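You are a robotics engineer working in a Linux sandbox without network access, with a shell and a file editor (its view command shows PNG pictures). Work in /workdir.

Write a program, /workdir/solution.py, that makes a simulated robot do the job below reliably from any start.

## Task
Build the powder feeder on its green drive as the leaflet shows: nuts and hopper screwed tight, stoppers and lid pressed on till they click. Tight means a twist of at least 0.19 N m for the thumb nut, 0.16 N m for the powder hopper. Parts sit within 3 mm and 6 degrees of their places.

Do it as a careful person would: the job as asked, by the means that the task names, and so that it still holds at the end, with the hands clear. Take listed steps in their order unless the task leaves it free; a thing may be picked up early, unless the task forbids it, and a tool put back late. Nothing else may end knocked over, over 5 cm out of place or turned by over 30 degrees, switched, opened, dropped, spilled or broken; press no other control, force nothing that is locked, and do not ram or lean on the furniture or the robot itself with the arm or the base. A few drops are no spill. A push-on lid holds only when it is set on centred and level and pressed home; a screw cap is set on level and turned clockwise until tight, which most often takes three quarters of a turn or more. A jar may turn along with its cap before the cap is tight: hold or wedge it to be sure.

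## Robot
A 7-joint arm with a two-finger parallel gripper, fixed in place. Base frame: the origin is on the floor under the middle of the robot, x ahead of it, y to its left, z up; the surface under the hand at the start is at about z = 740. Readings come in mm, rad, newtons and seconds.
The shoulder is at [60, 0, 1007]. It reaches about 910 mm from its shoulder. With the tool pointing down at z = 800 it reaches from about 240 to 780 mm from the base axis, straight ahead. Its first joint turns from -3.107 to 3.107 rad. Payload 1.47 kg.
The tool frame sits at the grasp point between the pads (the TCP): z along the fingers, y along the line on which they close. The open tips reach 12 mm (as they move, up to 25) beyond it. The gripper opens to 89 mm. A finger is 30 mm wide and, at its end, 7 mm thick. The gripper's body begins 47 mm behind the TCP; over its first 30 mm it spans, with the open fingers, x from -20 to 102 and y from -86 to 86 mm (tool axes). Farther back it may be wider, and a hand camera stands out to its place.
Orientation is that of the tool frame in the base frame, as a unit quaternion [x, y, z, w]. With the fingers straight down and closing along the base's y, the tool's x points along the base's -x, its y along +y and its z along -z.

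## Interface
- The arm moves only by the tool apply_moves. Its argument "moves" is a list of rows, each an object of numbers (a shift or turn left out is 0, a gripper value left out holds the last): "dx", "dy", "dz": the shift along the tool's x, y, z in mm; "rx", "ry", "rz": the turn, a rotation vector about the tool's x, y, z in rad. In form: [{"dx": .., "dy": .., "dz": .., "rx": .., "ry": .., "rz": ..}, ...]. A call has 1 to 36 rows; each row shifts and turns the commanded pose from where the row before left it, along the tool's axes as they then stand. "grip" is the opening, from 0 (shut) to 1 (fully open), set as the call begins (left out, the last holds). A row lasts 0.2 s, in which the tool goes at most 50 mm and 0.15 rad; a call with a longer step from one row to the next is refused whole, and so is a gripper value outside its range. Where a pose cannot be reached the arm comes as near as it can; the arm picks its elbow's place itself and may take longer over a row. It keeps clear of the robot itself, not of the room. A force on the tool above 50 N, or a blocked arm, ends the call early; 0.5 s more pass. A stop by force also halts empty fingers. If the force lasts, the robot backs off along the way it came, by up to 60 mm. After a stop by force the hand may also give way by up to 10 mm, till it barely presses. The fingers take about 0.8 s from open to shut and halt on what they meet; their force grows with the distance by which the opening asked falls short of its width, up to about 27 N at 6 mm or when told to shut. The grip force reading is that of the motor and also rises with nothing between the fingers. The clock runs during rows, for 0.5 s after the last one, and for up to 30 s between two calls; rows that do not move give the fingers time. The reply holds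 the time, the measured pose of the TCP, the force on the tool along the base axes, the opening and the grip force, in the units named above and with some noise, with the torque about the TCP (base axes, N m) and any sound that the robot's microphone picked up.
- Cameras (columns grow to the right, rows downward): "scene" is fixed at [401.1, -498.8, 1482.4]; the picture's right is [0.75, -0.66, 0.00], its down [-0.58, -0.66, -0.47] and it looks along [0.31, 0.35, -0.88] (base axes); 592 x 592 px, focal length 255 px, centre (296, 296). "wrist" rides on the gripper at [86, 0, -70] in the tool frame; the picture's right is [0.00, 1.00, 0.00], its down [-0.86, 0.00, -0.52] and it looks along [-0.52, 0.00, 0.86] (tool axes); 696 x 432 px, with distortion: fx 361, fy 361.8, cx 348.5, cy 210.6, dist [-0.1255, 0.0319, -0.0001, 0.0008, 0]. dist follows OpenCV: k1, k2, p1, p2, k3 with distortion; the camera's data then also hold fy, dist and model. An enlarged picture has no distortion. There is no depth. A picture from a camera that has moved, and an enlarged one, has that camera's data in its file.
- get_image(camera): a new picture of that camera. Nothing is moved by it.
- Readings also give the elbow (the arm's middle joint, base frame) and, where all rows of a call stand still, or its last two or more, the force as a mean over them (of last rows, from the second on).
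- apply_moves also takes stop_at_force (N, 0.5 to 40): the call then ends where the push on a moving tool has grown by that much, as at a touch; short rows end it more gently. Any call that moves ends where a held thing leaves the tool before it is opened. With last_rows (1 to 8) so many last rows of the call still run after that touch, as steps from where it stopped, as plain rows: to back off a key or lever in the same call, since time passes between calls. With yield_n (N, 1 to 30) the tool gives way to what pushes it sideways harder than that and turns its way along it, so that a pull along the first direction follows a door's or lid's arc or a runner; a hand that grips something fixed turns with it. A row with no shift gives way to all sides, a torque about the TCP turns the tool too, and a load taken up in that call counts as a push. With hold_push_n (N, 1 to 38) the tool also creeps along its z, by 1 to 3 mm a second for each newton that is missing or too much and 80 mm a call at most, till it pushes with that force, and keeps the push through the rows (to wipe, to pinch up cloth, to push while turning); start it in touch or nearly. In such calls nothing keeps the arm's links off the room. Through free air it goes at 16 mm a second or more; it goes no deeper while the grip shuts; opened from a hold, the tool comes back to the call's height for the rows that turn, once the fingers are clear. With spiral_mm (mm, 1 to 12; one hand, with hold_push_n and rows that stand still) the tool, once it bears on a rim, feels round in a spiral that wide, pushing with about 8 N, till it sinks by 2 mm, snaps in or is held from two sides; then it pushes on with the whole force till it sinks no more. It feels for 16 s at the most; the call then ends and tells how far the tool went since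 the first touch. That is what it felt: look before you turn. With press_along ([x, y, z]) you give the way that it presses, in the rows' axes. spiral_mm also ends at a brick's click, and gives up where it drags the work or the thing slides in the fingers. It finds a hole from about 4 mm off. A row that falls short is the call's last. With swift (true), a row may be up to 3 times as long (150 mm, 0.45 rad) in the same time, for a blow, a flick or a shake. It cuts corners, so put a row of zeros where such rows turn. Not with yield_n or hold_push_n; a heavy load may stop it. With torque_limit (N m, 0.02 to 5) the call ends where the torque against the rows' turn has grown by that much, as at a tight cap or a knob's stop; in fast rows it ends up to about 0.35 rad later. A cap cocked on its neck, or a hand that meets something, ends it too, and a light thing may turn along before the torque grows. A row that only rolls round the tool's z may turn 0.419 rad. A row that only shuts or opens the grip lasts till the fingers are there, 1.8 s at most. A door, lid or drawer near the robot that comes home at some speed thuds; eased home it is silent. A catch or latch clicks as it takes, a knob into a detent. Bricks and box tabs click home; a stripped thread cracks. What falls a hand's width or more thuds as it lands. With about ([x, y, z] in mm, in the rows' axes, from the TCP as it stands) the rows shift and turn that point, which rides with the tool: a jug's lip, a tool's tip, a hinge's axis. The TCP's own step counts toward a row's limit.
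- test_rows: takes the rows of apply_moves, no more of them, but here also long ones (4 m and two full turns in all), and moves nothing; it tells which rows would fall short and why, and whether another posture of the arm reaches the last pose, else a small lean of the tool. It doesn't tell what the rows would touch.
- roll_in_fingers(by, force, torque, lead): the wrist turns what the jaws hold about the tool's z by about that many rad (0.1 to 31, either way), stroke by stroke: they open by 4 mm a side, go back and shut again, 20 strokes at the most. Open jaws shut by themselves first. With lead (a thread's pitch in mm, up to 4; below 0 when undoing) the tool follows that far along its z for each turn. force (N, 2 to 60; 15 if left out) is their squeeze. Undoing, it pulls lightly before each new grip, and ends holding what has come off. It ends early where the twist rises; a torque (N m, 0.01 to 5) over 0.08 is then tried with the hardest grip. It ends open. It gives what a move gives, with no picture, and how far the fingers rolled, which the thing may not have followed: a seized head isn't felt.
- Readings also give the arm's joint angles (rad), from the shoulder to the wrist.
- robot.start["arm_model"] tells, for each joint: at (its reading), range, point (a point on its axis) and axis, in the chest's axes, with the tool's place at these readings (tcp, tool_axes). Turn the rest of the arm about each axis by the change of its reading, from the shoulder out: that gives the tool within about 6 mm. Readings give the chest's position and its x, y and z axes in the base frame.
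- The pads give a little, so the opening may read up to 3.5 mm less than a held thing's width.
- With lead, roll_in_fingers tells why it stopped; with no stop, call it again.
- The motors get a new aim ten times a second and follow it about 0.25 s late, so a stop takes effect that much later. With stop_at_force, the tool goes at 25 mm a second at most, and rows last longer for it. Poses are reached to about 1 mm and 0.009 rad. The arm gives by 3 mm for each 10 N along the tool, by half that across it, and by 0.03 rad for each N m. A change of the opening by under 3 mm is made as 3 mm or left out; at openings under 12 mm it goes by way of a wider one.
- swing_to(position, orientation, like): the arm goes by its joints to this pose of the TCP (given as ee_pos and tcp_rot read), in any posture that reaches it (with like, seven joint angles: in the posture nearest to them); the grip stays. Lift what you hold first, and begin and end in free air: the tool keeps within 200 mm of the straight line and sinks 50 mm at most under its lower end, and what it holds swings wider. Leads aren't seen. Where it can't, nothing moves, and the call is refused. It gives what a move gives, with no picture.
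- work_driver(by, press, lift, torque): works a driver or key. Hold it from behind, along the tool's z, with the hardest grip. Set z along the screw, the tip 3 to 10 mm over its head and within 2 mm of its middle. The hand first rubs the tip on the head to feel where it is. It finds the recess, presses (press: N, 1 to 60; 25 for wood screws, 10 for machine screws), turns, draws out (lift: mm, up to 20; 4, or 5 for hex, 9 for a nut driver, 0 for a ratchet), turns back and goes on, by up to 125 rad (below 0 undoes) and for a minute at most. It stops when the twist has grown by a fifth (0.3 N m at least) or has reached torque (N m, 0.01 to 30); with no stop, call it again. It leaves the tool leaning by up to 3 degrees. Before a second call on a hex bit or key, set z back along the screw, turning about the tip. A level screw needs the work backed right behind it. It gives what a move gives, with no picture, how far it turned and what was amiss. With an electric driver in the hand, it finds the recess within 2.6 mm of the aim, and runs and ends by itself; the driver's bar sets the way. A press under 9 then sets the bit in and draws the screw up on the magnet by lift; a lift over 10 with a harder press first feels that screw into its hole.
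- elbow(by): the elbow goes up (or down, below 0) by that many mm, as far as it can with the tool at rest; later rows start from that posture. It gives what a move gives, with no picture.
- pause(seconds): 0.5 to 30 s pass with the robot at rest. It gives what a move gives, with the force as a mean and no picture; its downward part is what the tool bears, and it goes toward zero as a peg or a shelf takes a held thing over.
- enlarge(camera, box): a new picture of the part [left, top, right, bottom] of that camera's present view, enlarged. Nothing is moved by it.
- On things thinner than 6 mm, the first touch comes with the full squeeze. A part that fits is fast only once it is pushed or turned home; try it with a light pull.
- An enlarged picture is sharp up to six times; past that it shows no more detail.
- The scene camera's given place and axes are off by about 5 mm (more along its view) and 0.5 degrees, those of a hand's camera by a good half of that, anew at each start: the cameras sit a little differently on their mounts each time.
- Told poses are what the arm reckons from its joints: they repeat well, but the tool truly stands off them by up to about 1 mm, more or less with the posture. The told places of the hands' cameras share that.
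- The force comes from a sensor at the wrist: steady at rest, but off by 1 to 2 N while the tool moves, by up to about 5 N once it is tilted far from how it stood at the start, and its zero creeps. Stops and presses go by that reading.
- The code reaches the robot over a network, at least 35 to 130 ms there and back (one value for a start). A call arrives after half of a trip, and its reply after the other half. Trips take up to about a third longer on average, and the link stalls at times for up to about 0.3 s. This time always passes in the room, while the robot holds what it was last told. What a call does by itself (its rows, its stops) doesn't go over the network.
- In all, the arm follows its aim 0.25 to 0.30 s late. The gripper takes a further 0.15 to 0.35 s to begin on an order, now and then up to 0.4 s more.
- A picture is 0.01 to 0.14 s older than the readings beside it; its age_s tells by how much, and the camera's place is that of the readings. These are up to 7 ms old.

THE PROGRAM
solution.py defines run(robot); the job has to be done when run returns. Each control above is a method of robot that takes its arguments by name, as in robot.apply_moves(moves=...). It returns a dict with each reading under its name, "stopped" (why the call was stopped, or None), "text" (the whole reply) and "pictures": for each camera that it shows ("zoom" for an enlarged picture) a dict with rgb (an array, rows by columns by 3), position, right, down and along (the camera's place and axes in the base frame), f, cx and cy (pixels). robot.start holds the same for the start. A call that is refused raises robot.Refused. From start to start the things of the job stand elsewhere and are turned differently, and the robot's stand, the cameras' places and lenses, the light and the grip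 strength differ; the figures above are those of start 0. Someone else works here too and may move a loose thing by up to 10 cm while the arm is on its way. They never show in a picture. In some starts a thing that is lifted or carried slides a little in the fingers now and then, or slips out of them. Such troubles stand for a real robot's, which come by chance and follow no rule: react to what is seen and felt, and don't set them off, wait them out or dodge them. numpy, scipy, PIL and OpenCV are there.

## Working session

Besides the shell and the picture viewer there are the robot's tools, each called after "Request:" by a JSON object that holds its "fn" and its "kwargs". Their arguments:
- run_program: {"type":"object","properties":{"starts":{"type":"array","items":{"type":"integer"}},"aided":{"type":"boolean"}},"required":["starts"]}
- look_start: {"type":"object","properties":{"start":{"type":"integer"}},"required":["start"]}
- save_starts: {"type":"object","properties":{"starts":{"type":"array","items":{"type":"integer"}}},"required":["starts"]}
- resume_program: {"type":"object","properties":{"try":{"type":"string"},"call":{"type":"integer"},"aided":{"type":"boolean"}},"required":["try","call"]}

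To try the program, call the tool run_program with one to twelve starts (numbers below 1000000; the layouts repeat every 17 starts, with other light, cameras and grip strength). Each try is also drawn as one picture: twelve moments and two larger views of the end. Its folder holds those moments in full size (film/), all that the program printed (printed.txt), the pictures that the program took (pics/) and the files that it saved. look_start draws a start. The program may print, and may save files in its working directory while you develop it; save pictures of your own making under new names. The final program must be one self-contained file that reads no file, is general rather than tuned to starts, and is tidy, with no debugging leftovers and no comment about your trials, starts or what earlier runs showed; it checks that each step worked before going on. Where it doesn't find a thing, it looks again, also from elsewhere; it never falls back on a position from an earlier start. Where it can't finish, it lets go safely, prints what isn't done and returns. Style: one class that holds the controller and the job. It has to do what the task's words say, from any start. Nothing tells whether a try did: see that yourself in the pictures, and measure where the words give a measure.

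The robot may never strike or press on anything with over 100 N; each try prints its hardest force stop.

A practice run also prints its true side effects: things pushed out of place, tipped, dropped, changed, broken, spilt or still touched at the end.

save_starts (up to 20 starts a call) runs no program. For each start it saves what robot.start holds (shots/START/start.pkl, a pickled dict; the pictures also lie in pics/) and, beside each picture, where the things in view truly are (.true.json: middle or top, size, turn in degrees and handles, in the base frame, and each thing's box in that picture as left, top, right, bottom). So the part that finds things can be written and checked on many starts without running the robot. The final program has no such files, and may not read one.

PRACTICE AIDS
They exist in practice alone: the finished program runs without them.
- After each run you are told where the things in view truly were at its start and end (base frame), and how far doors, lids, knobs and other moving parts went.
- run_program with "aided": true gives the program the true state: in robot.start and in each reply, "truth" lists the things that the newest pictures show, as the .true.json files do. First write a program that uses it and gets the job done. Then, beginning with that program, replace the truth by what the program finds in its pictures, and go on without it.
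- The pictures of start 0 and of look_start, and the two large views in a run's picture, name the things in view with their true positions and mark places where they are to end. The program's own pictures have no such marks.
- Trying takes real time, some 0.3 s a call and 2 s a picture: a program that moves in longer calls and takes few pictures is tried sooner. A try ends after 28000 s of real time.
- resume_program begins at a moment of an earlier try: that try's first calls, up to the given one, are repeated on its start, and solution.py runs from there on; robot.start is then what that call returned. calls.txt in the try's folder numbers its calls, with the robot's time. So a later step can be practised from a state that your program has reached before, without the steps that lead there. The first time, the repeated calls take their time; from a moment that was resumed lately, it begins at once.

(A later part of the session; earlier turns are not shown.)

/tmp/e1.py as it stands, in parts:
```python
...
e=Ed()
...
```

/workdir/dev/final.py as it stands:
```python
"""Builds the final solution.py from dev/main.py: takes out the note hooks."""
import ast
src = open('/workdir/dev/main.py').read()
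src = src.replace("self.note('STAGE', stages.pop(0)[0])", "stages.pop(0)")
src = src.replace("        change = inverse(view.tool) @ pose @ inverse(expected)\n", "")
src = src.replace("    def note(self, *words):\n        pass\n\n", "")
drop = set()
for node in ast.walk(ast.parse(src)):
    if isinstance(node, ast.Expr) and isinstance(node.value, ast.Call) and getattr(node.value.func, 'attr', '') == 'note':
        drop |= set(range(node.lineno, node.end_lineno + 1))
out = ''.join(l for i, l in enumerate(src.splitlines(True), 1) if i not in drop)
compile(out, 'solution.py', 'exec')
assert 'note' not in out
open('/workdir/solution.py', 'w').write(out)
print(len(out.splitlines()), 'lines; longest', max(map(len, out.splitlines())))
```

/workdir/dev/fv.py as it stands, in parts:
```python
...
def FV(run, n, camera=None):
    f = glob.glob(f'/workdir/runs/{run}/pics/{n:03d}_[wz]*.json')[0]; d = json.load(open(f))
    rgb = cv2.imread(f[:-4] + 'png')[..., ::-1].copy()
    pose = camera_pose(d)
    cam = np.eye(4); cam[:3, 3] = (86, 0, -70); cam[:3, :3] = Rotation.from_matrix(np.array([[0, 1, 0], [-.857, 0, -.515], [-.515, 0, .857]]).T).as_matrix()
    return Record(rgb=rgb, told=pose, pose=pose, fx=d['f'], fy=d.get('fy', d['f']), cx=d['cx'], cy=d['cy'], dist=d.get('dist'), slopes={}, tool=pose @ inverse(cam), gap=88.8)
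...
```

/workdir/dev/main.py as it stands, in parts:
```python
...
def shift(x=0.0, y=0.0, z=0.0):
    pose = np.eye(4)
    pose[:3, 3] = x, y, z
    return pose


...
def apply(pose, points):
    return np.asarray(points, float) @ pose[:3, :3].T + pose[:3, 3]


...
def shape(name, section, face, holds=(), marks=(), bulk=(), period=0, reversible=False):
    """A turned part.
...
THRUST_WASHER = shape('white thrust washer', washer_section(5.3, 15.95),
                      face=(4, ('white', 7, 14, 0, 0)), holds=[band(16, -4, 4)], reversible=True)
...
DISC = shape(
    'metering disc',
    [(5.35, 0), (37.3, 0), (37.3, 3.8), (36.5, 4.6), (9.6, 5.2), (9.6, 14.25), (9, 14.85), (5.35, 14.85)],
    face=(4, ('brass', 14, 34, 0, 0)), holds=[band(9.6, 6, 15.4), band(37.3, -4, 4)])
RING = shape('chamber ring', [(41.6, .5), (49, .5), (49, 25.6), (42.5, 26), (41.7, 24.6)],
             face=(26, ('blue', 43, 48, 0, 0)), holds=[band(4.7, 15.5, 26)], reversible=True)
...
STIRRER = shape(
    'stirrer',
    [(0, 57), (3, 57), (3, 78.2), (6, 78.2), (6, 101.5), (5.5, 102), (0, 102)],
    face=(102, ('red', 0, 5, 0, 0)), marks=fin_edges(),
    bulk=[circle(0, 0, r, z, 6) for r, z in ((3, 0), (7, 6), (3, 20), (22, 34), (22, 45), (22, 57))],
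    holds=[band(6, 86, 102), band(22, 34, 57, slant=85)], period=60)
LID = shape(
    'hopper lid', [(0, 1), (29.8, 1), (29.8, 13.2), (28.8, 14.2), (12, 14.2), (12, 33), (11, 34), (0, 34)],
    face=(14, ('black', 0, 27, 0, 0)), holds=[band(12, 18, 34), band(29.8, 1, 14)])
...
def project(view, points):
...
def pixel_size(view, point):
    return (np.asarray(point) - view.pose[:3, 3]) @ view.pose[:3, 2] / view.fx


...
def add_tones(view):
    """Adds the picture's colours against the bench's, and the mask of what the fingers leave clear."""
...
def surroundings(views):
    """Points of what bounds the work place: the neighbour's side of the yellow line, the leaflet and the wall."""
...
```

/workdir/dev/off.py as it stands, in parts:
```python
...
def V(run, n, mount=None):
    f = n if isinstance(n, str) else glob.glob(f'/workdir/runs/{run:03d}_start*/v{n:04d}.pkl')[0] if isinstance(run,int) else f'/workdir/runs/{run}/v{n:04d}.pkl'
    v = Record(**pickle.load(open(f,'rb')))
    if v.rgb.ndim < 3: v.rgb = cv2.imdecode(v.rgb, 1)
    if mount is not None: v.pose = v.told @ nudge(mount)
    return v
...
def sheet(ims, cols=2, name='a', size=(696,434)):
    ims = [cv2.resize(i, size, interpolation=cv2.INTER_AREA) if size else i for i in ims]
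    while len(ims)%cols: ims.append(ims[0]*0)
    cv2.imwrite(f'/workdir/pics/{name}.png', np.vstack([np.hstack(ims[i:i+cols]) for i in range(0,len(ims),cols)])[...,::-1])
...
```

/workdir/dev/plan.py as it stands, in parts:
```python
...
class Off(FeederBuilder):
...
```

```bash
cd /workdir/dev; ls ../runs | grep -E "^0(2[3-7])" | while read r; do [ -f ../runs/$r/state_finding.pkl ] && echo -n "$r:$(( ${r#*start} % 17 )) "; done; echo; cat > t2.py <<'EOF'
from plan import *
seen=set()
for f in sorted(glob.glob('/workdir/runs/0[234]*/state_finding.pkl'),reverse=True):
    r=f.split('/')[3]; L=int(r.split('start')[1])%17
    if L in seen: continue
    try:
        b=Off(f); fs=sorted(glob.glob(f'/workdir/runs/{r}/v*.pkl'))[:8]
        views=[add_tones(V(r,x,b.mount)) for x in fs]
    except Exception as e: print(r,e); continue
    seen.add(L); room=surroundings(views)
    m=[(KDTree(np.linspace(b.shoulder,t.pose[:3,3],200)[:,:2]).query(room[:,:2])[0].min(),t.kind.name) for t in b.things if t.pose is not None]
    print(L,r,len(room),[(round(a),n) for a,n in sorted(m)[:2]])
print(sorted(seen))
EOF
./py t2.py
```

```text
023_start102:0 023_start106:4 023_start120:1 023_start121:2 023_start122:3 023_start124:5 023_start125:6 023_start126:7 024_start127:8 024_start128:9 024_start129:10 024_start130:11 024_start131:12 024_start132:13 024_start133:14 024_start134:15 025_start135:16 025_start136:0 025_start137:1 025_start140:4 026_start135:16 026_start136:0 026_start137:1 026_start140:4 027_start141:5 027_start142:6 027_start143:7 027_start144:8 
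6 048_start6 7677 [(54, 'powder hopper'), (60, 'black shoe')]
11 048_start402 7781 [(60, 'black shoe'), (60, 'blue stopper')]
14 048_start14 7736 [(60, 'black shoe'), (60, 'blue stopper')]
1 048_start1 7831 [(60, 'black shoe'), (60, 'blue stopper')]
2 047_start410 7697 [(46, 'powder hopper'), (60, 'black shoe')]
9 045_start315 7781 [(49, 'powder hopper'), (60, 'black shoe')]
8 045_start314 7753 [(59, 'powder hopper'), (60, 'black shoe')]
7 045_start313 6854 [(51, 'powder hopper'), (60, 'black shoe')]
5 045_start311 7725 [(60, 'black shoe'), (60, 'blue stopper')]
16 045_start305 7557 [(52, 'powder hopper'), (60, 'black shoe')]
15 045_start304 7837 [(60, 'metering disc'), (60, 'black shoe')]
10 033_start214 7582 [(46, 'powder hopper'), (60, 'black shoe')]
3 033_start207 7803 [(44, 'powder hopper'), (60, 'black shoe')]
4 032_start208 7604 [(60, 'black shoe'), (60, 'blue stopper')]
12 029_start165 7778 [(60, 'black shoe'), (60, 'blue stopper')]
0 026_start136 7761 [(39, 'powder hopper'), (59, 'stirrer')]
13 024_start132 7584 [(60, 'black shoe'), (60, 'blue stopper')]
[0, 1, 2, 3, 4, 5, 6, 7, 8, 9, 10, 11, 12, 13, 14, 15, 16]
```

```bash
cd /workdir/dev; timeout 560 ./py plan.py 047_start410 045_start305 2>&1 | cut -c1-190; cd ..; python3 dev/final.py; python3 /tmp/unused.py; cat /tmp/lie_v2.txt
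```

```text
047_start410 1724 1862 30 29 7697
white thrust c12 [712.  86. 788.] h8 l0 | view [650.  79. 859.] h8 l5 hc25 | to [650. -80. 810.] h28 l0 | z 859>859>814 820>880>838 1.5 0.1 1.0s
metering dis c48 [ 798. -392.  775.] h-28 l36 | view [ 755. -368.  847.] h-28 l20 hc25 | to [646. -83. 823.] h42 l36 | z 847>847>802 807>891>853 0.4 0.1 0.7s
chamber ring c18 [ 750. -169.  780.] h13 l0 | view [ 710. -196.  870.] h-17 l20 hc23 | to [626. -43. 820.] h33 l0 | z 870>870>808 812>896>848 1.3 0.1 0.4s
chamber cove c17 [ 614. -288.  774.] h253 l0 | view [ 568. -263.  895.] h-27 l20 hc25 | to [666. -79. 840.] h269 l0 | z 895>895>806 806>890>882 0.2 0.1 0.3s
brass washer c12 [660. 130. 788.] h12 l0 | view [598. 118. 852.] h12 l5 hc25 | to [650. -19. 839.] h2 l0 | z 852>852>814 820>868>868 1.5 0.1 0.9s
brass washer c12 [660.  80. 788.] h8 l0 | view [598.  73. 852.] h8 l5 hc25 | to [ 650. -141.  839.] h-12 l0 | z 852>852>814 820>880>868 1.4 0.1 1.0s
thumb nut    c12 [698. 184. 794.] h16 l0 | view [638. 168. 861.] h16 l5 hc25 | to [650. -19. 858.] h6 l0 | z 861>861>819 826>882>882 0.7 0.1 0.3s
thumb nut    c11 [680. 240. 794.] h21 l0 | view [621. 218. 861.] h21 l5 hc25 | to [ 650. -141.  858.] h-9 l0 | z 861>861>819 826>886>882 0.6 0.1 0.6s
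black shoe   c12 [608. 130. 788.] h13 l0 | view [547. 117. 855.] h13 l5 hc21 | to [624. -97. 843.] h3 l0 | z 855>855>817 820>904>876 0.7 0.1 0.5s
white shoe   c12 [608.  80. 792.] h8 l0 | view [546.  72. 859.] h8 l5 hc25 | to [624. -63. 843.] h108 l0 | z 859>859>821 824>896>876 1.2 0.1 1.0s
red stopper  c11 [608. 230. 792.] h23 l0 | view [550. 207. 858.] h23 l5 hc23 | to [ 613. -138.  849.] h-7 l0 | z 858>858>822 824>884>871 0.7 0.1 0.7s
blue stopper c12 [608. 180. 796.] h18 l0 | view [548. 161. 862.] h18 l5 hc25 | to [613. -22. 849.] h8 l0 | z 862>862>826 828>876>871 0.7 0.1 0.5s
powder hoppe c6 [ 556. -444.  836.] h-42 l0 | view [ 517. -408.  917.] h-42 l20 hc25 | to [666. -79. 915.] h-2 l0 | z 917>917>876 868>952>941 0.3 0.1 0.6s
stirrer      c24 [783. 120. 857.] h9 l12 | view [731. 112. 923.] h9 l20 hc25 | to [665. -79. 943.] h-0 l12 | z 923>923>891 912>1044>1041 0.4 0.1 0.8s
hopper lid   c24 [763. 244. 785.] h19 l12 | view [713. 227. 858.] h19 l20 hc25 | to [665. -79. 950.] h-1 l12 | z 858>858>819 817>997>993 0.6 0.1 1.4s
045_start305 1724 1813 34 29 5256
white thrust c12 [712.  86. 788.] h8 l0 | view [651.  77. 860.] h8 l5 hc25 | to [650. -80. 810.] h28 l0 | z 860>860>814 820>880>838 1.5 0.1 1.2s
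metering dis c36 [ 778. -373.  775.] h-27 l24 | view [ 733. -350.  847.] h-27 l20 hc4 | to [648. -81. 823.] h23 l24 | z 847>847>802 807>891>853 0.4 0.1 0.7s
chamber ring c18 [ 744. -176.  780.] h44 l0 | view [ 723. -194.  870.] h-16 l20 hc16 | to [626. -43. 820.] h34 l0 | z 870>870>808 812>896>848 1.2 0.1 0.4s
chamber cove c17 [ 592. -266.  774.] h-57 l0 | view [ 545. -243.  895.] h-27 l20 hc25 | to [666. -80. 840.] h-85 l0 | z 895>895>806 806>890>882 0.3 0.1 0.3s
brass washer c12 [660. 130. 792.] h12 l0 | view [599. 116. 857.] h12 l5 hc25 | to [650. -19. 839.] h2 l0 | z 857>857>818 824>868>868 1.6 0.1 0.9s
brass washer c12 [660.  80. 788.] h8 l0 | view [598.  71. 853.] h8 l5 hc25 | to [ 650. -141.  839.] h-12 l0 | z 853>853>814 820>880>868 1.6 0.1 1.1s
thumb nut    c22 [686. 186. 794.] h47 l0 | view [627. 168. 861.] h17 l5 hc19 | to [650. -19. 858.] h7 l0 | z 861>861>819 826>882>882 2.2 0.1 0.3s
thumb nut    c11 [684. 230. 794.] h20 l0 | view [626. 208. 861.] h20 l5 hc25 | to [ 650. -141.  858.] h-10 l0 | z 861>861>819 826>886>882 0.6 0.1 0.5s
black shoe   c12 [608. 130. 792.] h13 l0 | view [548. 115. 860.] h13 l5 hc23 | to [624. -97. 843.] h3 l0 | z 860>860>821 824>896>876 0.8 0.1 0.4s
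white shoe   c14 [608.  80. 792.] h38 l0 | view [546.  70. 860.] h8 l5 hc25 | to [624. -63. 843.] h108 l0 | z 860>860>821 824>896>876 3.1 0.1 0.9s
red stopper  c11 [608. 232. 792.] h23 l0 | view [551. 207. 859.] h23 l5 hc25 | to [ 613. -138.  849.] h-7 l0 | z 859>859>822 824>884>871 0.7 0.1 0.5s
blue stopper c12 [608. 180. 796.] h18 l0 | view [549. 160. 863.] h18 l5 hc25 | to [613. -22. 849.] h8 l0 | z 863>863>826 828>876>871 0.7 0.1 0.5s
powder hoppe c24 [ 683. -437.  839.] h-35 l18 | view [ 640. -408.  918.] h-35 l20 hc25 | to [665. -80. 918.] h-5 l18 | z 918>918>879 871>955>944 0.3 0.1 0.6s
stirrer      c24 [785. 120. 857.] h9 l12 | view [734. 110. 923.] h9 l20 hc25 | to [665. -80. 943.] h-1 l12 | z 923>923>891 912>1044>1041 0.3 0.1 0.6s
hopper lid   c24 [793. 198. 785.] h15 l12 | view [743. 183. 859.] h15 l20 hc19 | to [665. -80. 950.] h-5 l12 | z 859>859>819 817>997>993 0.4 0.1 1.1s
1828 lines; longest 120
unused arg opening self
unused arg rise self
unused arg hover self
```

```bash
cd /workdir; cp solution.py dev/final_049.py
```

```text
(no output)
```

Request:
{"fn": "run_program", "kwargs": {"starts": [500,501,502,503,504,505,506,507,508,509,510,511]}}

```text
start 500: the program ran to its end; ended at 1500 s after 579 calls; force stops 0; side effects: none; picture: runs/049_start500/film.png
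truly, at the start (base frame, mm): white thrust washer middle [712.0, 85.0, 771.0], turned 90.0 degrees; metering disc middle [780.0, -373.0, 748.0], turned 108.0 degrees; chamber ring middle [740.0, -231.0, 753.0], turned 86.0 degrees; chamber cover middle [590.0, -286.0, 752.0], turned -105.0 degrees; brass washer middle [660.0, 80.0, 771.0], turned 90.0 degrees; brass washer middle [660.0, 130.0, 771.0], turned 90.0 degrees; spreader shoe middle [608.0, 80.0, 760.0], turned 90.0 degrees; suction shoe middle [608.0, 130.0, 760.0], turned 90.0 degrees; stirrer middle [785.0, 120.0, 795.0], turned 90.0 degrees; thumb nut middle [649.0, 170.0, 770.0], turned 80.0 degrees; thumb nut middle [694.0, 234.0, 770.0], turned 97.0 degrees; gas stopper middle [608.0, 180.0, 768.0], turned 90.0 degrees; outlet stopper middle [608.0, 230.0, 768.0], turned 90.0 degrees; powder hopper middle [621.0, -439.0, 788.0], turned -97.0 degrees; hopper lid middle [783.0, 260.0, 757.0], turned 83.0 degrees
truly, at the end (base frame, mm): chamber ring middle [650.0, -80.0, 793.0], turned 86.0 degrees; chamber cover middle [650.0, -79.0, 818.0], turned -90.0 degrees; brass washer middle [650.0, -141.0, 816.0], turned 66.0 degrees; brass washer middle [650.0, -18.0, 816.0], turned 137.0 degrees; spreader shoe middle [624.0, -62.0, 812.0], turned 120.0 degrees; suction shoe middle [625.0, -97.0, 812.0], turned 80.0 degrees; thumb nut middle [650.0, -19.0, 826.0], turned 50.0 degrees; thumb nut middle [650.0, -141.0, 826.0], turned 24.0 degrees; gas stopper middle [613.0, -21.0, 820.0], turned 81.0 degrees; outlet stopper middle [613.0, -137.0, 820.0], turned 61.0 degrees; powder hopper middle [666.0, -79.0, 864.0], turned -67.0 degrees; hopper lid middle [666.0, -79.0, 921.0], turned 63.0 degrees
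The feeder is built.

start 501: the program ran to its end; ended at 1472 s after 562 calls; force stops 0; side effects: none; picture: runs/049_start501/film.png
truly, at the start (base frame, mm): white thrust washer middle [712.0, 85.0, 771.0], turned 90.0 degrees; metering disc middle [774.0, -405.0, 748.0], turned 104.0 degrees; chamber ring middle [774.0, -226.0, 753.0], turned 89.0 degrees; chamber cover middle [624.0, -283.0, 752.0], turned -117.0 degrees; brass washer middle [660.0, 80.0, 771.0], turned 90.0 degrees; brass washer middle [660.0, 130.0, 771.0], turned 90.0 degrees; spreader shoe middle [608.0, 80.0, 760.0], turned 90.0 degrees; suction shoe middle [608.0, 130.0, 760.0], turned 90.0 degrees; stirrer middle [785.0, 120.0, 795.0], turned 90.0 degrees; thumb nut middle [701.0, 157.0, 770.0], turned 90.0 degrees; thumb nut middle [660.0, 230.0, 770.0], turned 110.0 degrees; gas stopper middle [608.0, 180.0, 768.0], turned 90.0 degrees; outlet stopper middle [608.0, 230.0, 768.0], turned 90.0 degrees; powder hopper middle [630.0, -431.0, 788.0], turned -93.0 degrees; hopper lid middle [831.0, 248.0, 757.0], turned 97.0 degrees
truly, at the end (base frame, mm): chamber cover middle [651.0, -80.0, 818.0], turned -90.0 degrees; brass washer middle [651.0, -141.0, 816.0], turned 59.0 degrees; brass washer middle [651.0, -18.0, 816.0], turned 87.0 degrees; spreader shoe middle [625.0, -63.0, 812.0], turned 21.0 degrees; suction shoe middle [625.0, -97.0, 812.0], turned 80.0 degrees; thumb nut middle [650.0, -19.0, 826.0], turned 56.0 degrees; thumb nut middle [650.0, -141.0, 826.0], turned -73.0 degrees; gas stopper middle [614.0, -22.0, 820.0], turned 80.0 degrees; outlet stopper middle [614.0, -138.0, 820.0], turned 60.0 degrees; powder hopper middle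 [667.0, -80.0, 864.0], turned -63.0 degrees; hopper lid middle [667.0, -80.0, 922.0], turned 77.0 degrees
The feeder is built.

start 502: the program ran to its end; ended at 1458 s after 586 calls; force stops 0; side effects: none; picture: runs/049_start502/film.png
truly, at the start (base frame, mm): white thrust washer middle [712.0, 85.0, 771.0], turned 90.0 degrees; metering disc middle [749.0, -380.0, 748.0], turned 90.0 degrees; chamber ring middle [681.0, -243.0, 753.0], turned 100.0 degrees; chamber cover middle [522.0, -182.0, 752.0], turned -62.0 degrees; brass washer middle [660.0, 80.0, 771.0], turned 90.0 degrees; brass washer middle [660.0, 130.0, 771.0], turned 90.0 degrees; spreader shoe middle [608.0, 80.0, 760.0], turned 90.0 degrees; suction shoe middle [608.0, 130.0, 760.0], turned 90.0 degrees; stirrer middle [785.0, 120.0, 795.0], turned 90.0 degrees; thumb nut middle [660.0, 180.0, 770.0], turned 90.0 degrees; thumb nut middle [703.0, 229.0, 770.0], turned 86.0 degrees; gas stopper middle [608.0, 180.0, 768.0], turned 90.0 degrees; outlet stopper middle [608.0, 230.0, 768.0], turned 90.0 degrees; powder hopper middle [581.0, -440.0, 788.0], turned -107.0 degrees; hopper lid middle [793.0, 251.0, 757.0], turned 90.0 degrees
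truly, at the end (base frame, mm): chamber ring middle [650.0, -80.0, 793.0], turned 100.0 degrees; chamber cover middle [650.0, -80.0, 818.0], turned -90.0 degrees; brass washer middle [650.0, -141.0, 816.0], turned 45.0 degrees; brass washer middle [650.0, -18.0, 816.0], turned 33.0 degrees; spreader shoe middle [624.0, -63.0, 812.0], turned 122.0 degrees; suction shoe middle [624.0, -97.0, 812.0], turned 80.0 degrees; thumb nut middle [650.0, -19.0, 826.0], turned -39.0 degrees; thumb nut middle [650.0, -141.0, 826.0], turned -23.0 degrees; gas stopper middle [614.0, -21.0, 820.0], turned 80.0 degrees; outlet stopper middle [613.0, -137.0, 820.0], turned 60.0 degrees; powder hopper middle [666.0, -80.0, 864.0], turned -76.0 degrees; hopper lid middle [666.0, -80.0, 922.0], turned 70.0 degrees
The feeder is built.

start 503: the program ran to its end; ended at 1343 s after 525 calls; force stops 0; side effects: none; picture: runs/049_start503/film.png
truly, at the start (base frame, mm): white thrust washer middle [712.0, 85.0, 771.0], turned 90.0 degrees; metering disc middle [772.0, -412.0, 748.0], turned 102.0 degrees; chamber ring middle [746.0, -187.0, 753.0], turned 85.0 degrees; chamber cover middle [585.0, -302.0, 752.0], turned -81.0 degrees; brass washer middle [660.0, 80.0, 771.0], turned 90.0 degrees; brass washer middle [660.0, 130.0, 771.0], turned 90.0 degrees; spreader shoe middle [608.0, 80.0, 760.0], turned 90.0 degrees; suction shoe middle [608.0, 130.0, 760.0], turned 90.0 degrees; stirrer middle [785.0, 120.0, 795.0], turned 90.0 degrees; thumb nut middle [701.0, 183.0, 770.0], turned 91.0 degrees; thumb nut middle [647.0, 222.0, 770.0], turned 108.0 degrees; gas stopper middle [608.0, 180.0, 768.0], turned 90.0 degrees; outlet stopper middle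 [608.0, 230.0, 768.0], turned 90.0 degrees; powder hopper middle [629.0, -445.0, 788.0], turned -91.0 degrees; hopper lid middle [862.0, 233.0, 757.0], turned 111.0 degrees
truly, at the end (base frame, mm): chamber ring middle [650.0, -80.0, 793.0], turned 75.0 degrees; chamber cover middle [651.0, -79.0, 818.0], turned -90.0 degrees; brass washer middle [651.0, -141.0, 816.0], turned 59.0 degrees; brass washer middle [650.0, -19.0, 816.0], turned 71.0 degrees; spreader shoe middle [625.0, -62.0, 812.0], turned 20.0 degrees; suction shoe middle [625.0, -96.0, 812.0], turned 80.0 degrees; thumb nut middle [650.0, -19.0, 826.0], turned 72.0 degrees; thumb nut middle [650.0, -141.0, 826.0], turned -80.0 degrees; gas stopper middle [614.0, -21.0, 820.0], turned 80.0 degrees; outlet stopper middle [613.0, -137.0, 820.0], turned 60.0 degrees; powder hopper middle [667.0, -80.0, 864.0], turned -57.0 degrees; hopper lid middle [667.0, -80.0, 922.0], turned 111.0 degrees
The feeder is built.

start 504: the program ran to its end; ended at 1553 s after 634 calls; force stops 0; side effects: none; picture: runs/049_start504/film.png
truly, at the start (base frame, mm): white thrust washer middle [712.0, 85.0, 771.0], turned 90.0 degrees; metering disc middle [836.0, -381.0, 748.0], turned 75.0 degrees; chamber ring middle [700.0, -270.0, 753.0], turned 65.0 degrees; chamber cover middle [515.0, -224.0, 752.0], turned -95.0 degrees; brass washer middle [660.0, 80.0, 771.0], turned 90.0 degrees; brass washer middle [660.0, 130.0, 771.0], turned 90.0 degrees; spreader shoe middle [608.0, 80.0, 760.0], turned 90.0 degrees; suction shoe middle [608.0, 130.0, 760.0], turned 90.0 degrees; stirrer middle [785.0, 120.0, 795.0], turned 90.0 degrees; thumb nut middle [691.0, 183.0, 770.0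], turned 66.0 degrees; thumb nut middle [675.0, 232.0, 770.0], turned 89.0 degrees; gas stopper middle [608.0, 180.0, 768.0], turned 90.0 degrees; outlet stopper middle [608.0, 230.0, 768.0], turned 90.0 degrees; powder hopper middle [636.0, -399.0, 788.0], turned -69.0 degrees; hopper lid middle [774.0, 221.0, 757.0], turned 112.0 degrees
truly, at the end (base frame, mm): chamber cover middle [650.0, -80.0, 818.0], turned -90.0 degrees; brass washer middle [650.0, -141.0, 816.0], turned 36.0 degrees; brass washer middle [650.0, -19.0, 816.0], turned 38.0 degrees; spreader shoe middle [625.0, -63.0, 812.0], turned 20.0 degrees; suction shoe middle [624.0, -96.0, 812.0], turned 80.0 degrees; thumb nut middle [650.0, -19.0, 826.0], turned -57.0 degrees; thumb nut middle [650.0, -141.0, 826.0], turned -45.0 degrees; gas stopper middle [614.0, -22.0, 820.0], turned 80.0 degrees; outlet stopper middle [613.0, -138.0, 820.0], turned 60.0 degrees; powder hopper middle [666.0, -80.0, 864.0], turned -49.0 degrees; hopper lid middle [667.0, -80.0, 922.0], turned 92.0 degrees
The feeder is built.

start 505: the program ran to its end; ended at 1342 s after 537 calls; force stops 0; side effects: none; picture: runs/049_start505/film.png
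truly, at the start (base frame, mm): white thrust washer middle [712.0, 85.0, 771.0], turned 90.0 degrees; metering disc middle [656.0, -292.0, 748.0], turned 86.0 degrees; chamber ring middle [788.0, -147.0, 753.0], turned 112.0 degrees; chamber cover middle [519.0, -283.0, 752.0], turned -114.0 degrees; brass washer middle [660.0, 80.0, 771.0], turned 90.0 degrees; brass washer middle [660.0, 130.0, 771.0], turned 90.0 degrees; spreader shoe middle [608.0, 80.0, 760.0], turned 90.0 degrees; suction shoe middle [608.0, 130.0, 760.0], turned 90.0 degrees; stirrer middle [785.0, 120.0, 795.0], turned 90.0 degrees; thumb nut middle [675.0, 176.0, 770.0], turned 92.0 degrees; gas stopper middle [608.0, 180.0, 768.0], turned 90.0 degrees; outlet stopper middle [608.0, 230.0, 768.0], turned 90.0 degrees; powder hopper middle [605.0, -431.0, 788.0], turned -129.0 degrees; hopper lid middle [831.0, 226.0, 757.0], turned 92.0 degrees
truly, at the end (base frame, mm): chamber cover middle [651.0, -80.0, 818.0], turned -90.0 degrees; brass washer middle [651.0, -141.0, 816.0], turned 56.0 degrees; brass washer middle [651.0, -18.0, 816.0], turned 69.0 degrees; spreader shoe middle [625.0, -63.0, 812.0], turned 20.0 degrees; suction shoe middle [625.0, -97.0, 812.0], turned 80.0 degrees; thumb nut middle [650.0, -19.0, 826.0], turned 73.0 degrees; thumb nut middle [650.0, -141.0, 826.0], turned -102.0 degrees; gas stopper middle [614.0, -22.0, 820.0], turned 80.0 degrees; outlet stopper middle [614.0, -138.0, 820.0], turned 60.0 degrees; powder hopper middle [667.0, -80.0, 864.0], turned -94.0 degrees; hopper lid middle [667.0, -80.0, 922.0], turned 71.0 degrees
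The feeder is built.

start 506: the program ran to its end; ended at 1459 s after 589 calls; force stops 0; side effects: none; picture: runs/049_start506/film.png
truly, at the start (base frame, mm): white thrust washer middle [712.0, 85.0, 771.0], turned 90.0 degrees; metering disc middle [730.0, -390.0, 748.0], turned 106.0 degrees; chamber ring middle [769.0, -165.0, 753.0], turned 58.0 degrees; chamber cover middle [526.0, -186.0, 752.0], turned -95.0 degrees; brass washer middle [660.0, 80.0, 771.0], turned 90.0 degrees; spreader shoe middle [608.0, 80.0, 760.0], turned 90.0 degrees; suction shoe middle [608.0, 130.0, 760.0], turned 90.0 degrees; stirrer middle [785.0, 120.0, 795.0], turned 90.0 degrees; thumb nut middle [698.0, 159.0, 770.0], turned 97.0 degrees; thumb nut middle [661.0, 231.0, 770.0], turned 96.0 degrees; gas stopper middle [608.0, 180.0, 768.0], turned 90.0 degrees; outlet stopper middle [608.0, 230.0, 768.0], turned 90.0 degrees; powder hopper middle [570.0, -329.0, 788.0], turned -119.0 degrees; hopper lid middle [654.0, 298.0, 757.0], turned 90.0 degrees
truly, at the end (base frame, mm): chamber ring middle [651.0, -80.0, 793.0], turned 68.0 degrees; chamber cover middle [651.0, -80.0, 818.0], turned -90.0 degrees; brass washer middle [651.0, -141.0, 816.0], turned 58.0 degrees; brass washer middle [651.0, -19.0, 816.0], turned 60.0 degrees; spreader shoe middle [625.0, -63.0, 812.0], turned 20.0 degrees; suction shoe middle [625.0, -97.0, 812.0], turned 80.0 degrees; thumb nut middle [650.0, -141.0, 826.0], turned -66.0 degrees; thumb nut middle [650.0, -19.0, 826.0], turned 32.0 degrees; gas stopper middle [614.0, -22.0, 820.0], turned 81.0 degrees; outlet stopper middle [614.0, -138.0, 820.0], turned 60.0 degrees; powder hopper middle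 [667.0, -80.0, 864.0], turned -95.0 degrees; hopper lid middle [667.0, -80.0, 922.0], turned 60.0 degrees
Looking again: the fingers missed the chamber cover.
The feeder is built.

start 507: the program ran to its end; ended at 1451 s after 581 calls; force stops 0; side effects: none; picture: runs/049_start507/film.png
truly, at the start (base frame, mm): white thrust washer middle [712.0, 85.0, 771.0], turned 90.0 degrees; metering disc middle [828.0, -374.0, 748.0], turned 126.0 degrees; chamber ring middle [748.0, -200.0, 753.0], turned 86.0 degrees; chamber cover middle [498.0, -268.0, 752.0], turned -51.0 degrees; brass washer middle [660.0, 80.0, 771.0], turned 90.0 degrees; brass washer middle [660.0, 130.0, 771.0], turned 90.0 degrees; spreader shoe middle [608.0, 80.0, 760.0], turned 90.0 degrees; suction shoe middle [608.0, 130.0, 760.0], turned 90.0 degrees; stirrer middle [785.0, 120.0, 795.0], turned 90.0 degrees; thumb nut middle [697.0, 166.0, 770.0], turned 93.0 degrees; thumb nut middle [646.0, 174.0, 770.0], turned 72.0 degrees; gas stopper middle [608.0, 180.0, 768.0], turned 90.0 degrees; outlet stopper middle [608.0, 230.0, 768.0], turned 90.0 degrees; powder hopper middle [645.0, -324.0, 788.0], turned -67.0 degrees; hopper lid middle [853.0, 217.0, 757.0], turned 78.0 degrees
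truly, at the end (base frame, mm): chamber ring middle [650.0, -80.0, 793.0], turned 68.0 degrees; chamber cover middle [650.0, -79.0, 818.0], turned -90.0 degrees; brass washer middle [650.0, -141.0, 816.0], turned 47.0 degrees; brass washer middle [650.0, -19.0, 816.0], turned 63.0 degrees; spreader shoe middle [625.0, -63.0, 812.0], turned 10.0 degrees; suction shoe middle [625.0, -96.0, 812.0], turned 80.0 degrees; thumb nut middle [650.0, -19.0, 826.0], turned -35.0 degrees; thumb nut middle [650.0, -141.0, 826.0], turned -40.0 degrees; gas stopper middle [614.0, -21.0, 820.0], turned 80.0 degrees; outlet stopper middle [613.0, -137.0, 820.0], turned 60.0 degrees; powder hopper middle [666.0, -80.0, 864.0], turned -44.0 degrees; hopper lid middle [666.0, -80.0, 921.0], turned 59.0 degrees
The feeder is built.

start 508: the program ran to its end; ended at 1505 s after 579 calls; force stops 0; side effects: none; picture: runs/049_start508/film.png
truly, at the start (base frame, mm): white thrust washer middle [712.0, 85.0, 771.0], turned 90.0 degrees; metering disc middle [739.0, -430.0, 748.0], turned 73.0 degrees; chamber ring middle [716.0, -293.0, 753.0], turned 116.0 degrees; chamber cover middle [547.0, -252.0, 752.0], turned -82.0 degrees; brass washer middle [660.0, 80.0, 771.0], turned 90.0 degrees; brass washer middle [660.0, 130.0, 771.0], turned 90.0 degrees; spreader shoe middle [608.0, 80.0, 760.0], turned 90.0 degrees; suction shoe middle [608.0, 130.0, 760.0], turned 90.0 degrees; stirrer middle [785.0, 120.0, 795.0], turned 90.0 degrees; thumb nut middle [644.0, 173.0, 770.0], turned 95.0 degrees; thumb nut middle [688.0, 221.0, 770.0], turned 64.0 degrees; gas stopper middle [608.0, 180.0, 768.0], turned 90.0 degrees; outlet stopper middle [608.0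, 230.0, 768.0], turned 90.0 degrees; powder hopper middle [510.0, -394.0, 788.0], turned -60.0 degrees; hopper lid middle [778.0, 245.0, 757.0], turned 121.0 degrees
truly, at the end (base frame, mm): chamber ring middle [651.0, -80.0, 793.0], turned 97.0 degrees; chamber cover middle [650.0, -79.0, 818.0], turned -90.0 degrees; brass washer middle [650.0, -141.0, 816.0], turned 64.0 degrees; brass washer middle [650.0, -18.0, 816.0], turned 100.0 degrees; spreader shoe middle [624.0, -62.0, 812.0], turned 120.0 degrees; suction shoe middle [625.0, -96.0, 812.0], turned 81.0 degrees; thumb nut middle [650.0, -141.0, 826.0], turned -71.0 degrees; thumb nut middle [650.0, -19.0, 826.0], turned 61.0 degrees; gas stopper middle [613.0, -21.0, 820.0], turned 80.0 degrees; outlet stopper middle [613.0, -137.0, 820.0], turned 61.0 degrees; powder hopper middle [666.0, -79.0, 864.0], turned -29.0 degrees; hopper lid middle [666.0, -79.0, 922.0], turned 101.0 degrees
Looking again: the powder hopper is not where it was seen.
The feeder is built.

start 509: the program ran to its end; ended at 1505 s after 581 calls; force stops 0; side effects: none; picture: runs/049_start509/film.png
truly, at the start (base frame, mm): metering disc middle [779.0, -375.0, 748.0], turned 88.0 degrees; chamber ring middle [773.0, -209.0, 753.0], turned 62.0 degrees; chamber cover middle [576.0, -273.0, 752.0], turned -61.0 degrees; brass washer middle [660.0, 80.0, 771.0], turned 90.0 degrees; brass washer middle [660.0, 130.0, 771.0], turned 90.0 degrees; spreader shoe middle [608.0, 80.0, 760.0], turned 90.0 degrees; suction shoe middle [608.0, 130.0, 760.0], turned 90.0 degrees; stirrer middle [785.0, 120.0, 795.0], turned 90.0 degrees; thumb nut middle [685.0, 185.0, 770.0], turned 92.0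 degrees; thumb nut middle [684.0, 230.0, 770.0], turned 111.0 degrees; gas stopper middle [608.0, 180.0, 768.0], turned 90.0 degrees; outlet stopper middle [608.0, 230.0, 768.0], turned 90.0 degrees; powder hopper middle [684.0, -439.0, 788.0], turned -80.0 degrees; hopper lid middle [796.0, 198.0, 757.0], turned 74.0 degrees
truly, at the end (base frame, mm): chamber ring middle [651.0, -80.0, 793.0], turned 52.0 degrees; chamber cover middle [650.0, -80.0, 818.0], turned -90.0 degrees; brass washer middle [651.0, -141.0, 816.0], turned 58.0 degrees; brass washer middle [651.0, -19.0, 816.0], turned 61.0 degrees; spreader shoe middle [625.0, -63.0, 812.0], turned 20.0 degrees; suction shoe middle [625.0, -97.0, 812.0], turned 80.0 degrees; thumb nut middle [650.0, -19.0, 826.0], turned 1.0 degrees; thumb nut middle [650.0, -141.0, 826.0], turned -66.0 degrees; gas stopper middle [614.0, -22.0, 820.0], turned 82.0 degrees; outlet stopper middle [613.0, -138.0, 820.0], turned 60.0 degrees; powder hopper middle [666.0, -80.0, 864.0], turned -60.0 degrees; hopper lid middle [666.0, -80.0, 921.0], turned 75.0 degrees
Looking again: the hopper lid slipped out of the fingers.
The feeder is built.

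start 510: the program ran to its end; ended at 1640 s after 654 calls; force stops 0; side effects: none; picture: runs/049_start510/film.png
truly, at the start (base frame, mm): white thrust washer middle [712.0, 85.0, 771.0], turned 90.0 degrees; metering disc middle [776.0, -377.0, 748.0], turned 104.0 degrees; chamber ring middle [716.0, -253.0, 753.0], turned 110.0 degrees; chamber cover middle [575.0, -285.0, 752.0], turned -81.0 degrees; brass washer middle [660.0, 80.0, 771.0], turned 90.0 degrees; brass washer middle [660.0, 130.0, 771.0], turned 90.0 degrees; spreader shoe middle [608.0, 80.0, 760.0], turned 90.0 degrees; suction shoe middle [608.0, 130.0, 760.0], turned 90.0 degrees; stirrer middle [785.0, 120.0, 795.0], turned 90.0 degrees; thumb nut middle [702.0, 187.0, 770.0], turned 90.0 degrees; thumb nut middle [655.0, 199.0, 770.0], turned 98.0 degrees; gas stopper middle [608.0, 180.0, 768.0], turned 90.0 degrees; outlet stopper middle [608.0, 230.0, 768.0], turned 90.0 degrees; powder hopper middle [550.0, -455.0, 788.0], turned -87.0 degrees; hopper lid middle [891.0, 184.0, 757.0], turned 69.0 degrees
truly, at the end (base frame, mm): chamber cover middle [650.0, -81.0, 818.0], turned -91.0 degrees; brass washer middle [650.0, -141.0, 816.0], turned 33.0 degrees; brass washer middle [650.0, -19.0, 816.0], turned 40.0 degrees; spreader shoe middle [625.0, -63.0, 812.0], turned 20.0 degrees; suction shoe middle [624.0, -97.0, 812.0], turned 80.0 degrees; thumb nut middle [650.0, -19.0, 826.0], turned -37.0 degrees; thumb nut middle [650.0, -141.0, 826.0], turned -36.0 degrees; gas stopper middle [614.0, -22.0, 820.0], turned 80.0 degrees; outlet stopper middle [613.0, -138.0, 820.0], turned 60.0 degrees; powder hopper middle [666.0, -81.0, 864.0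], turned -57.0 degrees; hopper lid middle [666.0, -81.0, 921.0], turned 79.0 degrees
Looking again: the powder hopper slipped out of the fingers.
The feeder is built.

start 511: the program ran to its end; ended at 1564 s after 620 calls; force stops 0; side effects: none; picture: runs/049_start511/film.png
truly, at the start (base frame, mm): white thrust washer middle [712.0, 85.0, 771.0], turned 90.0 degrees; metering disc middle [794.0, -360.0, 748.0], turned 89.0 degrees; chamber ring middle [770.0, -255.0, 753.0], turned 90.0 degrees; chamber cover middle [642.0, -271.0, 752.0], turned -83.0 degrees; brass washer middle [660.0, 80.0, 771.0], turned 90.0 degrees; brass washer middle [660.0, 130.0, 771.0], turned 90.0 degrees; spreader shoe middle [608.0, 80.0, 760.0], turned 90.0 degrees; suction shoe middle [608.0, 130.0, 760.0], turned 90.0 degrees; stirrer middle [785.0, 120.0, 795.0], turned 90.0 degrees; thumb nut middle [680.0, 181.0, 770.0], turned 91.0 degrees; thumb nut middle [660.0, 230.0, 770.0], turned 90.0 degrees; gas stopper middle [608.0, 180.0, 768.0], turned 90.0 degrees; outlet stopper middle [608.0, 230.0, 768.0], turned 90.0 degrees; powder hopper middle [525.0, -309.0, 788.0], turned -65.0 degrees; hopper lid middle [890.0, 183.0, 757.0], turned 60.0 degrees
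truly, at the end (base frame, mm): chamber ring middle [650.0, -80.0, 793.0], turned 59.0 degrees; chamber cover middle [650.0, -79.0, 818.0], turned -91.0 degrees; brass washer middle [650.0, -141.0, 816.0], turned 48.0 degrees; brass washer middle [650.0, -19.0, 816.0], turned 36.0 degrees; spreader shoe middle [625.0, -63.0, 812.0], turned 20.0 degrees; suction shoe middle [624.0, -97.0, 812.0], turned 80.0 degrees; thumb nut middle [650.0, -19.0, 826.0], turned -33.0 degrees; thumb nut middle [650.0, -141.0, 826.0], turned -20.0 degrees; gas stopper middle [614.0, -21.0, 820.0], turned 84.0 degrees; outlet stopper middle [613.0, -137.0, 820.0], turned 62.0 degrees; powder hopper middle [666.0, -79.0, 864.0], turned -44.0 degrees; hopper lid middle [666.0, -80.0, 922.0], turned 60.0 degrees
Looking again: the chamber cover is not where it was seen.
The feeder is built.
```

```bash
cd /workdir; cat /tmp/lie_v2.txt; ls runs/049_start509; ls runs/049_start509/film; ls runs/049_start509/pics | wc -l; sed -n 1,12p runs/049_start509/calls.txt | cut -c1-220; cat dev/fv.py; cat dev/pv.py
```

```text
215 right&accepted 158 wrong&accepted 0 near&missed 1
033_start214 55 white thrust washer [650. -79. 801.] 132 0.38 1 46 True 15 13
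calls.txt
film
film.png
pics
printed.txt
solution.py
00_0s.png
01_25s.png
02_105s.png
03_131s.png
04_190s.png
05_236s.png
06_333s.png
07_515s.png
08_858s.png
09_1056s.png
10_1405s.png
11_1505s.png
248
1 3.5 s swing_to
2 5.8 s apply_moves
3 6.0 s get_image
4 8.7 s apply_moves
5 8.8 s get_image
6 11.5 s apply_moves
7 11.7 s get_image
8 13.8 s apply_moves
9 13.9 s get_image
10 16.4 s apply_moves
11 16.6 s get_image
12 19.1 s apply_moves
"""views from the pictures of a final-build run"""
from off import *
import json
def FV(run, n, camera=None):
    f = glob.glob(f'/workdir/runs/{run}/pics/{n:03d}_[wz]*.json')[0]; d = json.load(open(f))
    rgb = cv2.imread(f[:-4] + 'png')[..., ::-1].copy()
    pose = camera_pose(d)
    cam = np.eye(4); cam[:3, 3] = (86, 0, -70); cam[:3, :3] = Rotation.from_matrix(np.array([[0, 1, 0], [-.857, 0, -.515], [-.515, 0, .857]]).T).as_matrix()
    return Record(rgb=rgb, told=pose, pose=pose, fx=d['f'], fy=d.get('fy', d['f']), cx=d['cx'], cy=d['cy'], dist=d.get('dist'), slopes={}, tool=pose @ inverse(cam), gap=88.8)
def wides(run):
    return sorted(int(f.split('/')[-1].split('_')[0]) for f in glob.glob(f'/workdir/runs/{run}/pics/*_wrist.json'))[1:]
import sys, cv2, numpy as np
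run=sys.argv[1]; ims=[]
for n in sys.argv[2:]:
    import glob
    f=glob.glob(f'/workdir/runs/{run}/pics/{int(n):03d}_*.png')[0]
    im=cv2.imread(f); s=min(420/im.shape[0],500/im.shape[1]); im=cv2.resize(im,None,fx=s,fy=s,interpolation=cv2.INTER_AREA)
    c=np.zeros((424,504,3),np.uint8); c[:im.shape[0],:im.shape[1]]=im; cv2.putText(c,n,(4,20),0,.7,(0,255,255),2); ims.append(c)
while len(ims)%3: ims.append(ims[0]*0)
cv2.imwrite('/workdir/pics/a.png',np.vstack([np.hstack(ims[i:i+3]) for i in range(0,len(ims),3)]))
```

View /workdir/runs/049_start509/film.png

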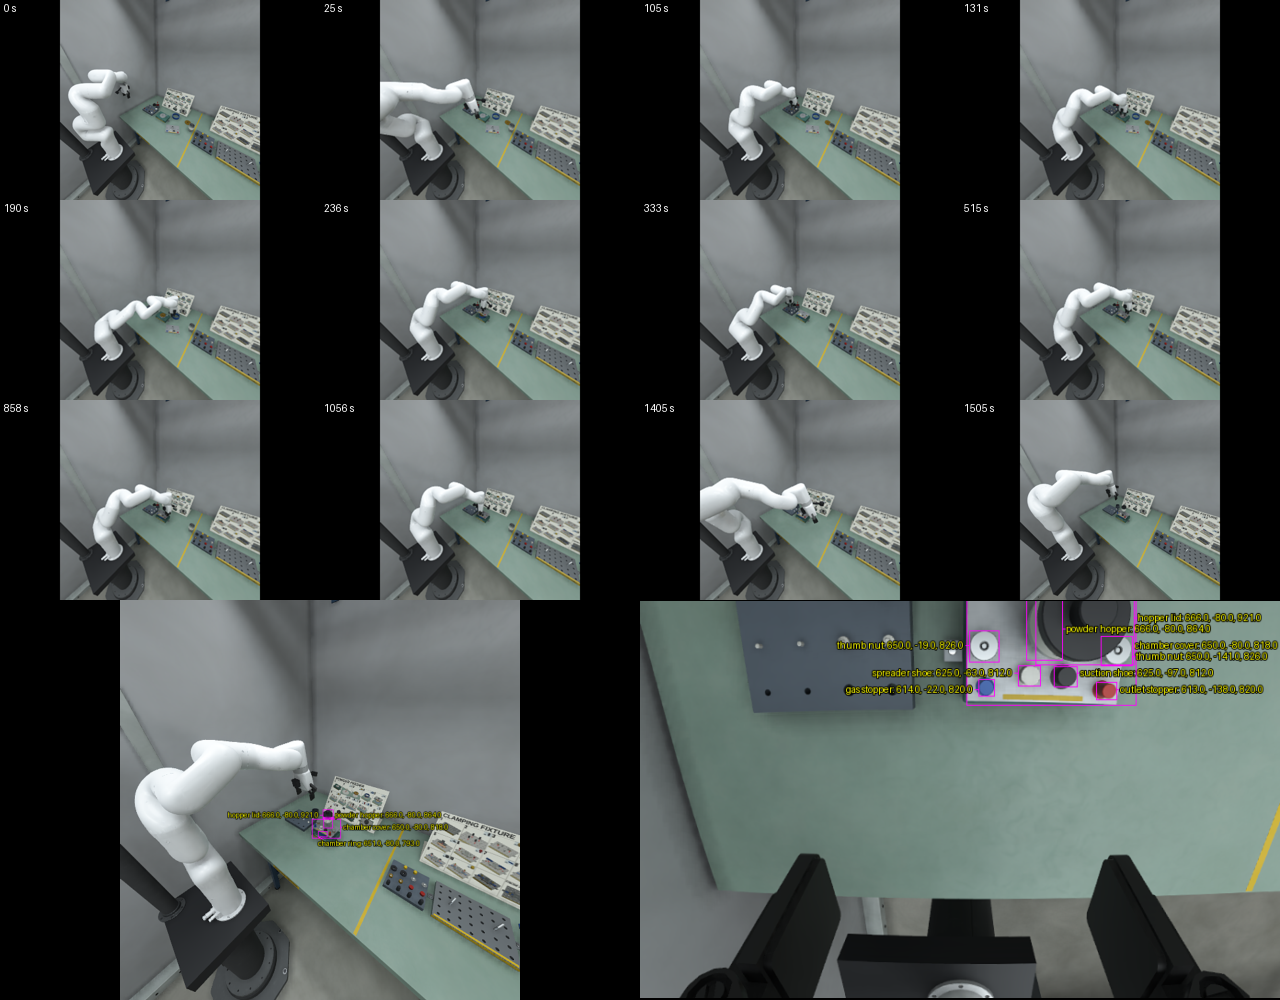

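```bash
cd /workdir/dev; cat > hidden.py <<'EOF'
"""contact sheet: the look after release of the parts that end up hidden, and of the lid"""
from fv import *
rows=[]
D=shift(650,-80,779.7)
seats=[(THRUST_WASHER,D@shift(z=4)),(DISC,D@shift(z=8)),(RING,D),(STIRRER,D@shift(16,0,50)),(LID,D@shift(16,0,124))]
for run in sys.argv[1:]:
    ns=sorted(int(f.split('/')[-1].split('_')[0]) for f in glob.glob(f'/workdir/runs/{run}/pics/*_zoom.json'))[8:]
    views=[(n,FV(run,n)) for n in ns]; row=[]; after=0
    for kind,seat in seats:
        pts=apply(seat,np.vstack([e[0] for e in kind.edges])); hits=[]
        for n,v in views:
            px=project(v,pts); size=np.array(v.rgb.shape[1::-1]); mm=pixel_size(v,pts.mean(0))
            off=np.linalg.norm((px.min(0)+px.max(0))/2-size/2)*mm
            spare=(size-np.ptp(px,axis=0)).min()/2*mm
            if n>after and off<4.5 and abs(spare-10)<(3 if kind is not RING else 8): hits.append((n,v))
        if not hits: row.append(np.zeros((150,150,3),np.uint8)); print(run,kind.name,'no picture'); continue
        n,v=hits[-1] if kind is LID else hits[0]; after=n
        h,w=v.rgb.shape[:2]; s=min(h,w); im=cv2.resize(cv2.getRectSubPix(v.rgb,(s,s),(w/2,h/2)),(150,150),interpolation=cv2.INTER_AREA)
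        im=np.clip(im*1.3,0,255).astype(np.uint8); cv2.putText(im,f'{run[-3:]}:{n}',(2,12),0,.45,(255,255,0),1); row.append(im)
    rows.append(np.hstack(row))
sheet(rows,2,size=None)
EOF
./py hidden.py $(cd ../runs; ls -d 049_start*)
```

```text
049_start503 chamber ring no picture
049_start504 chamber ring no picture
049_start505 metering disc no picture
049_start506 stirrer no picture
049_start509 chamber ring no picture
```

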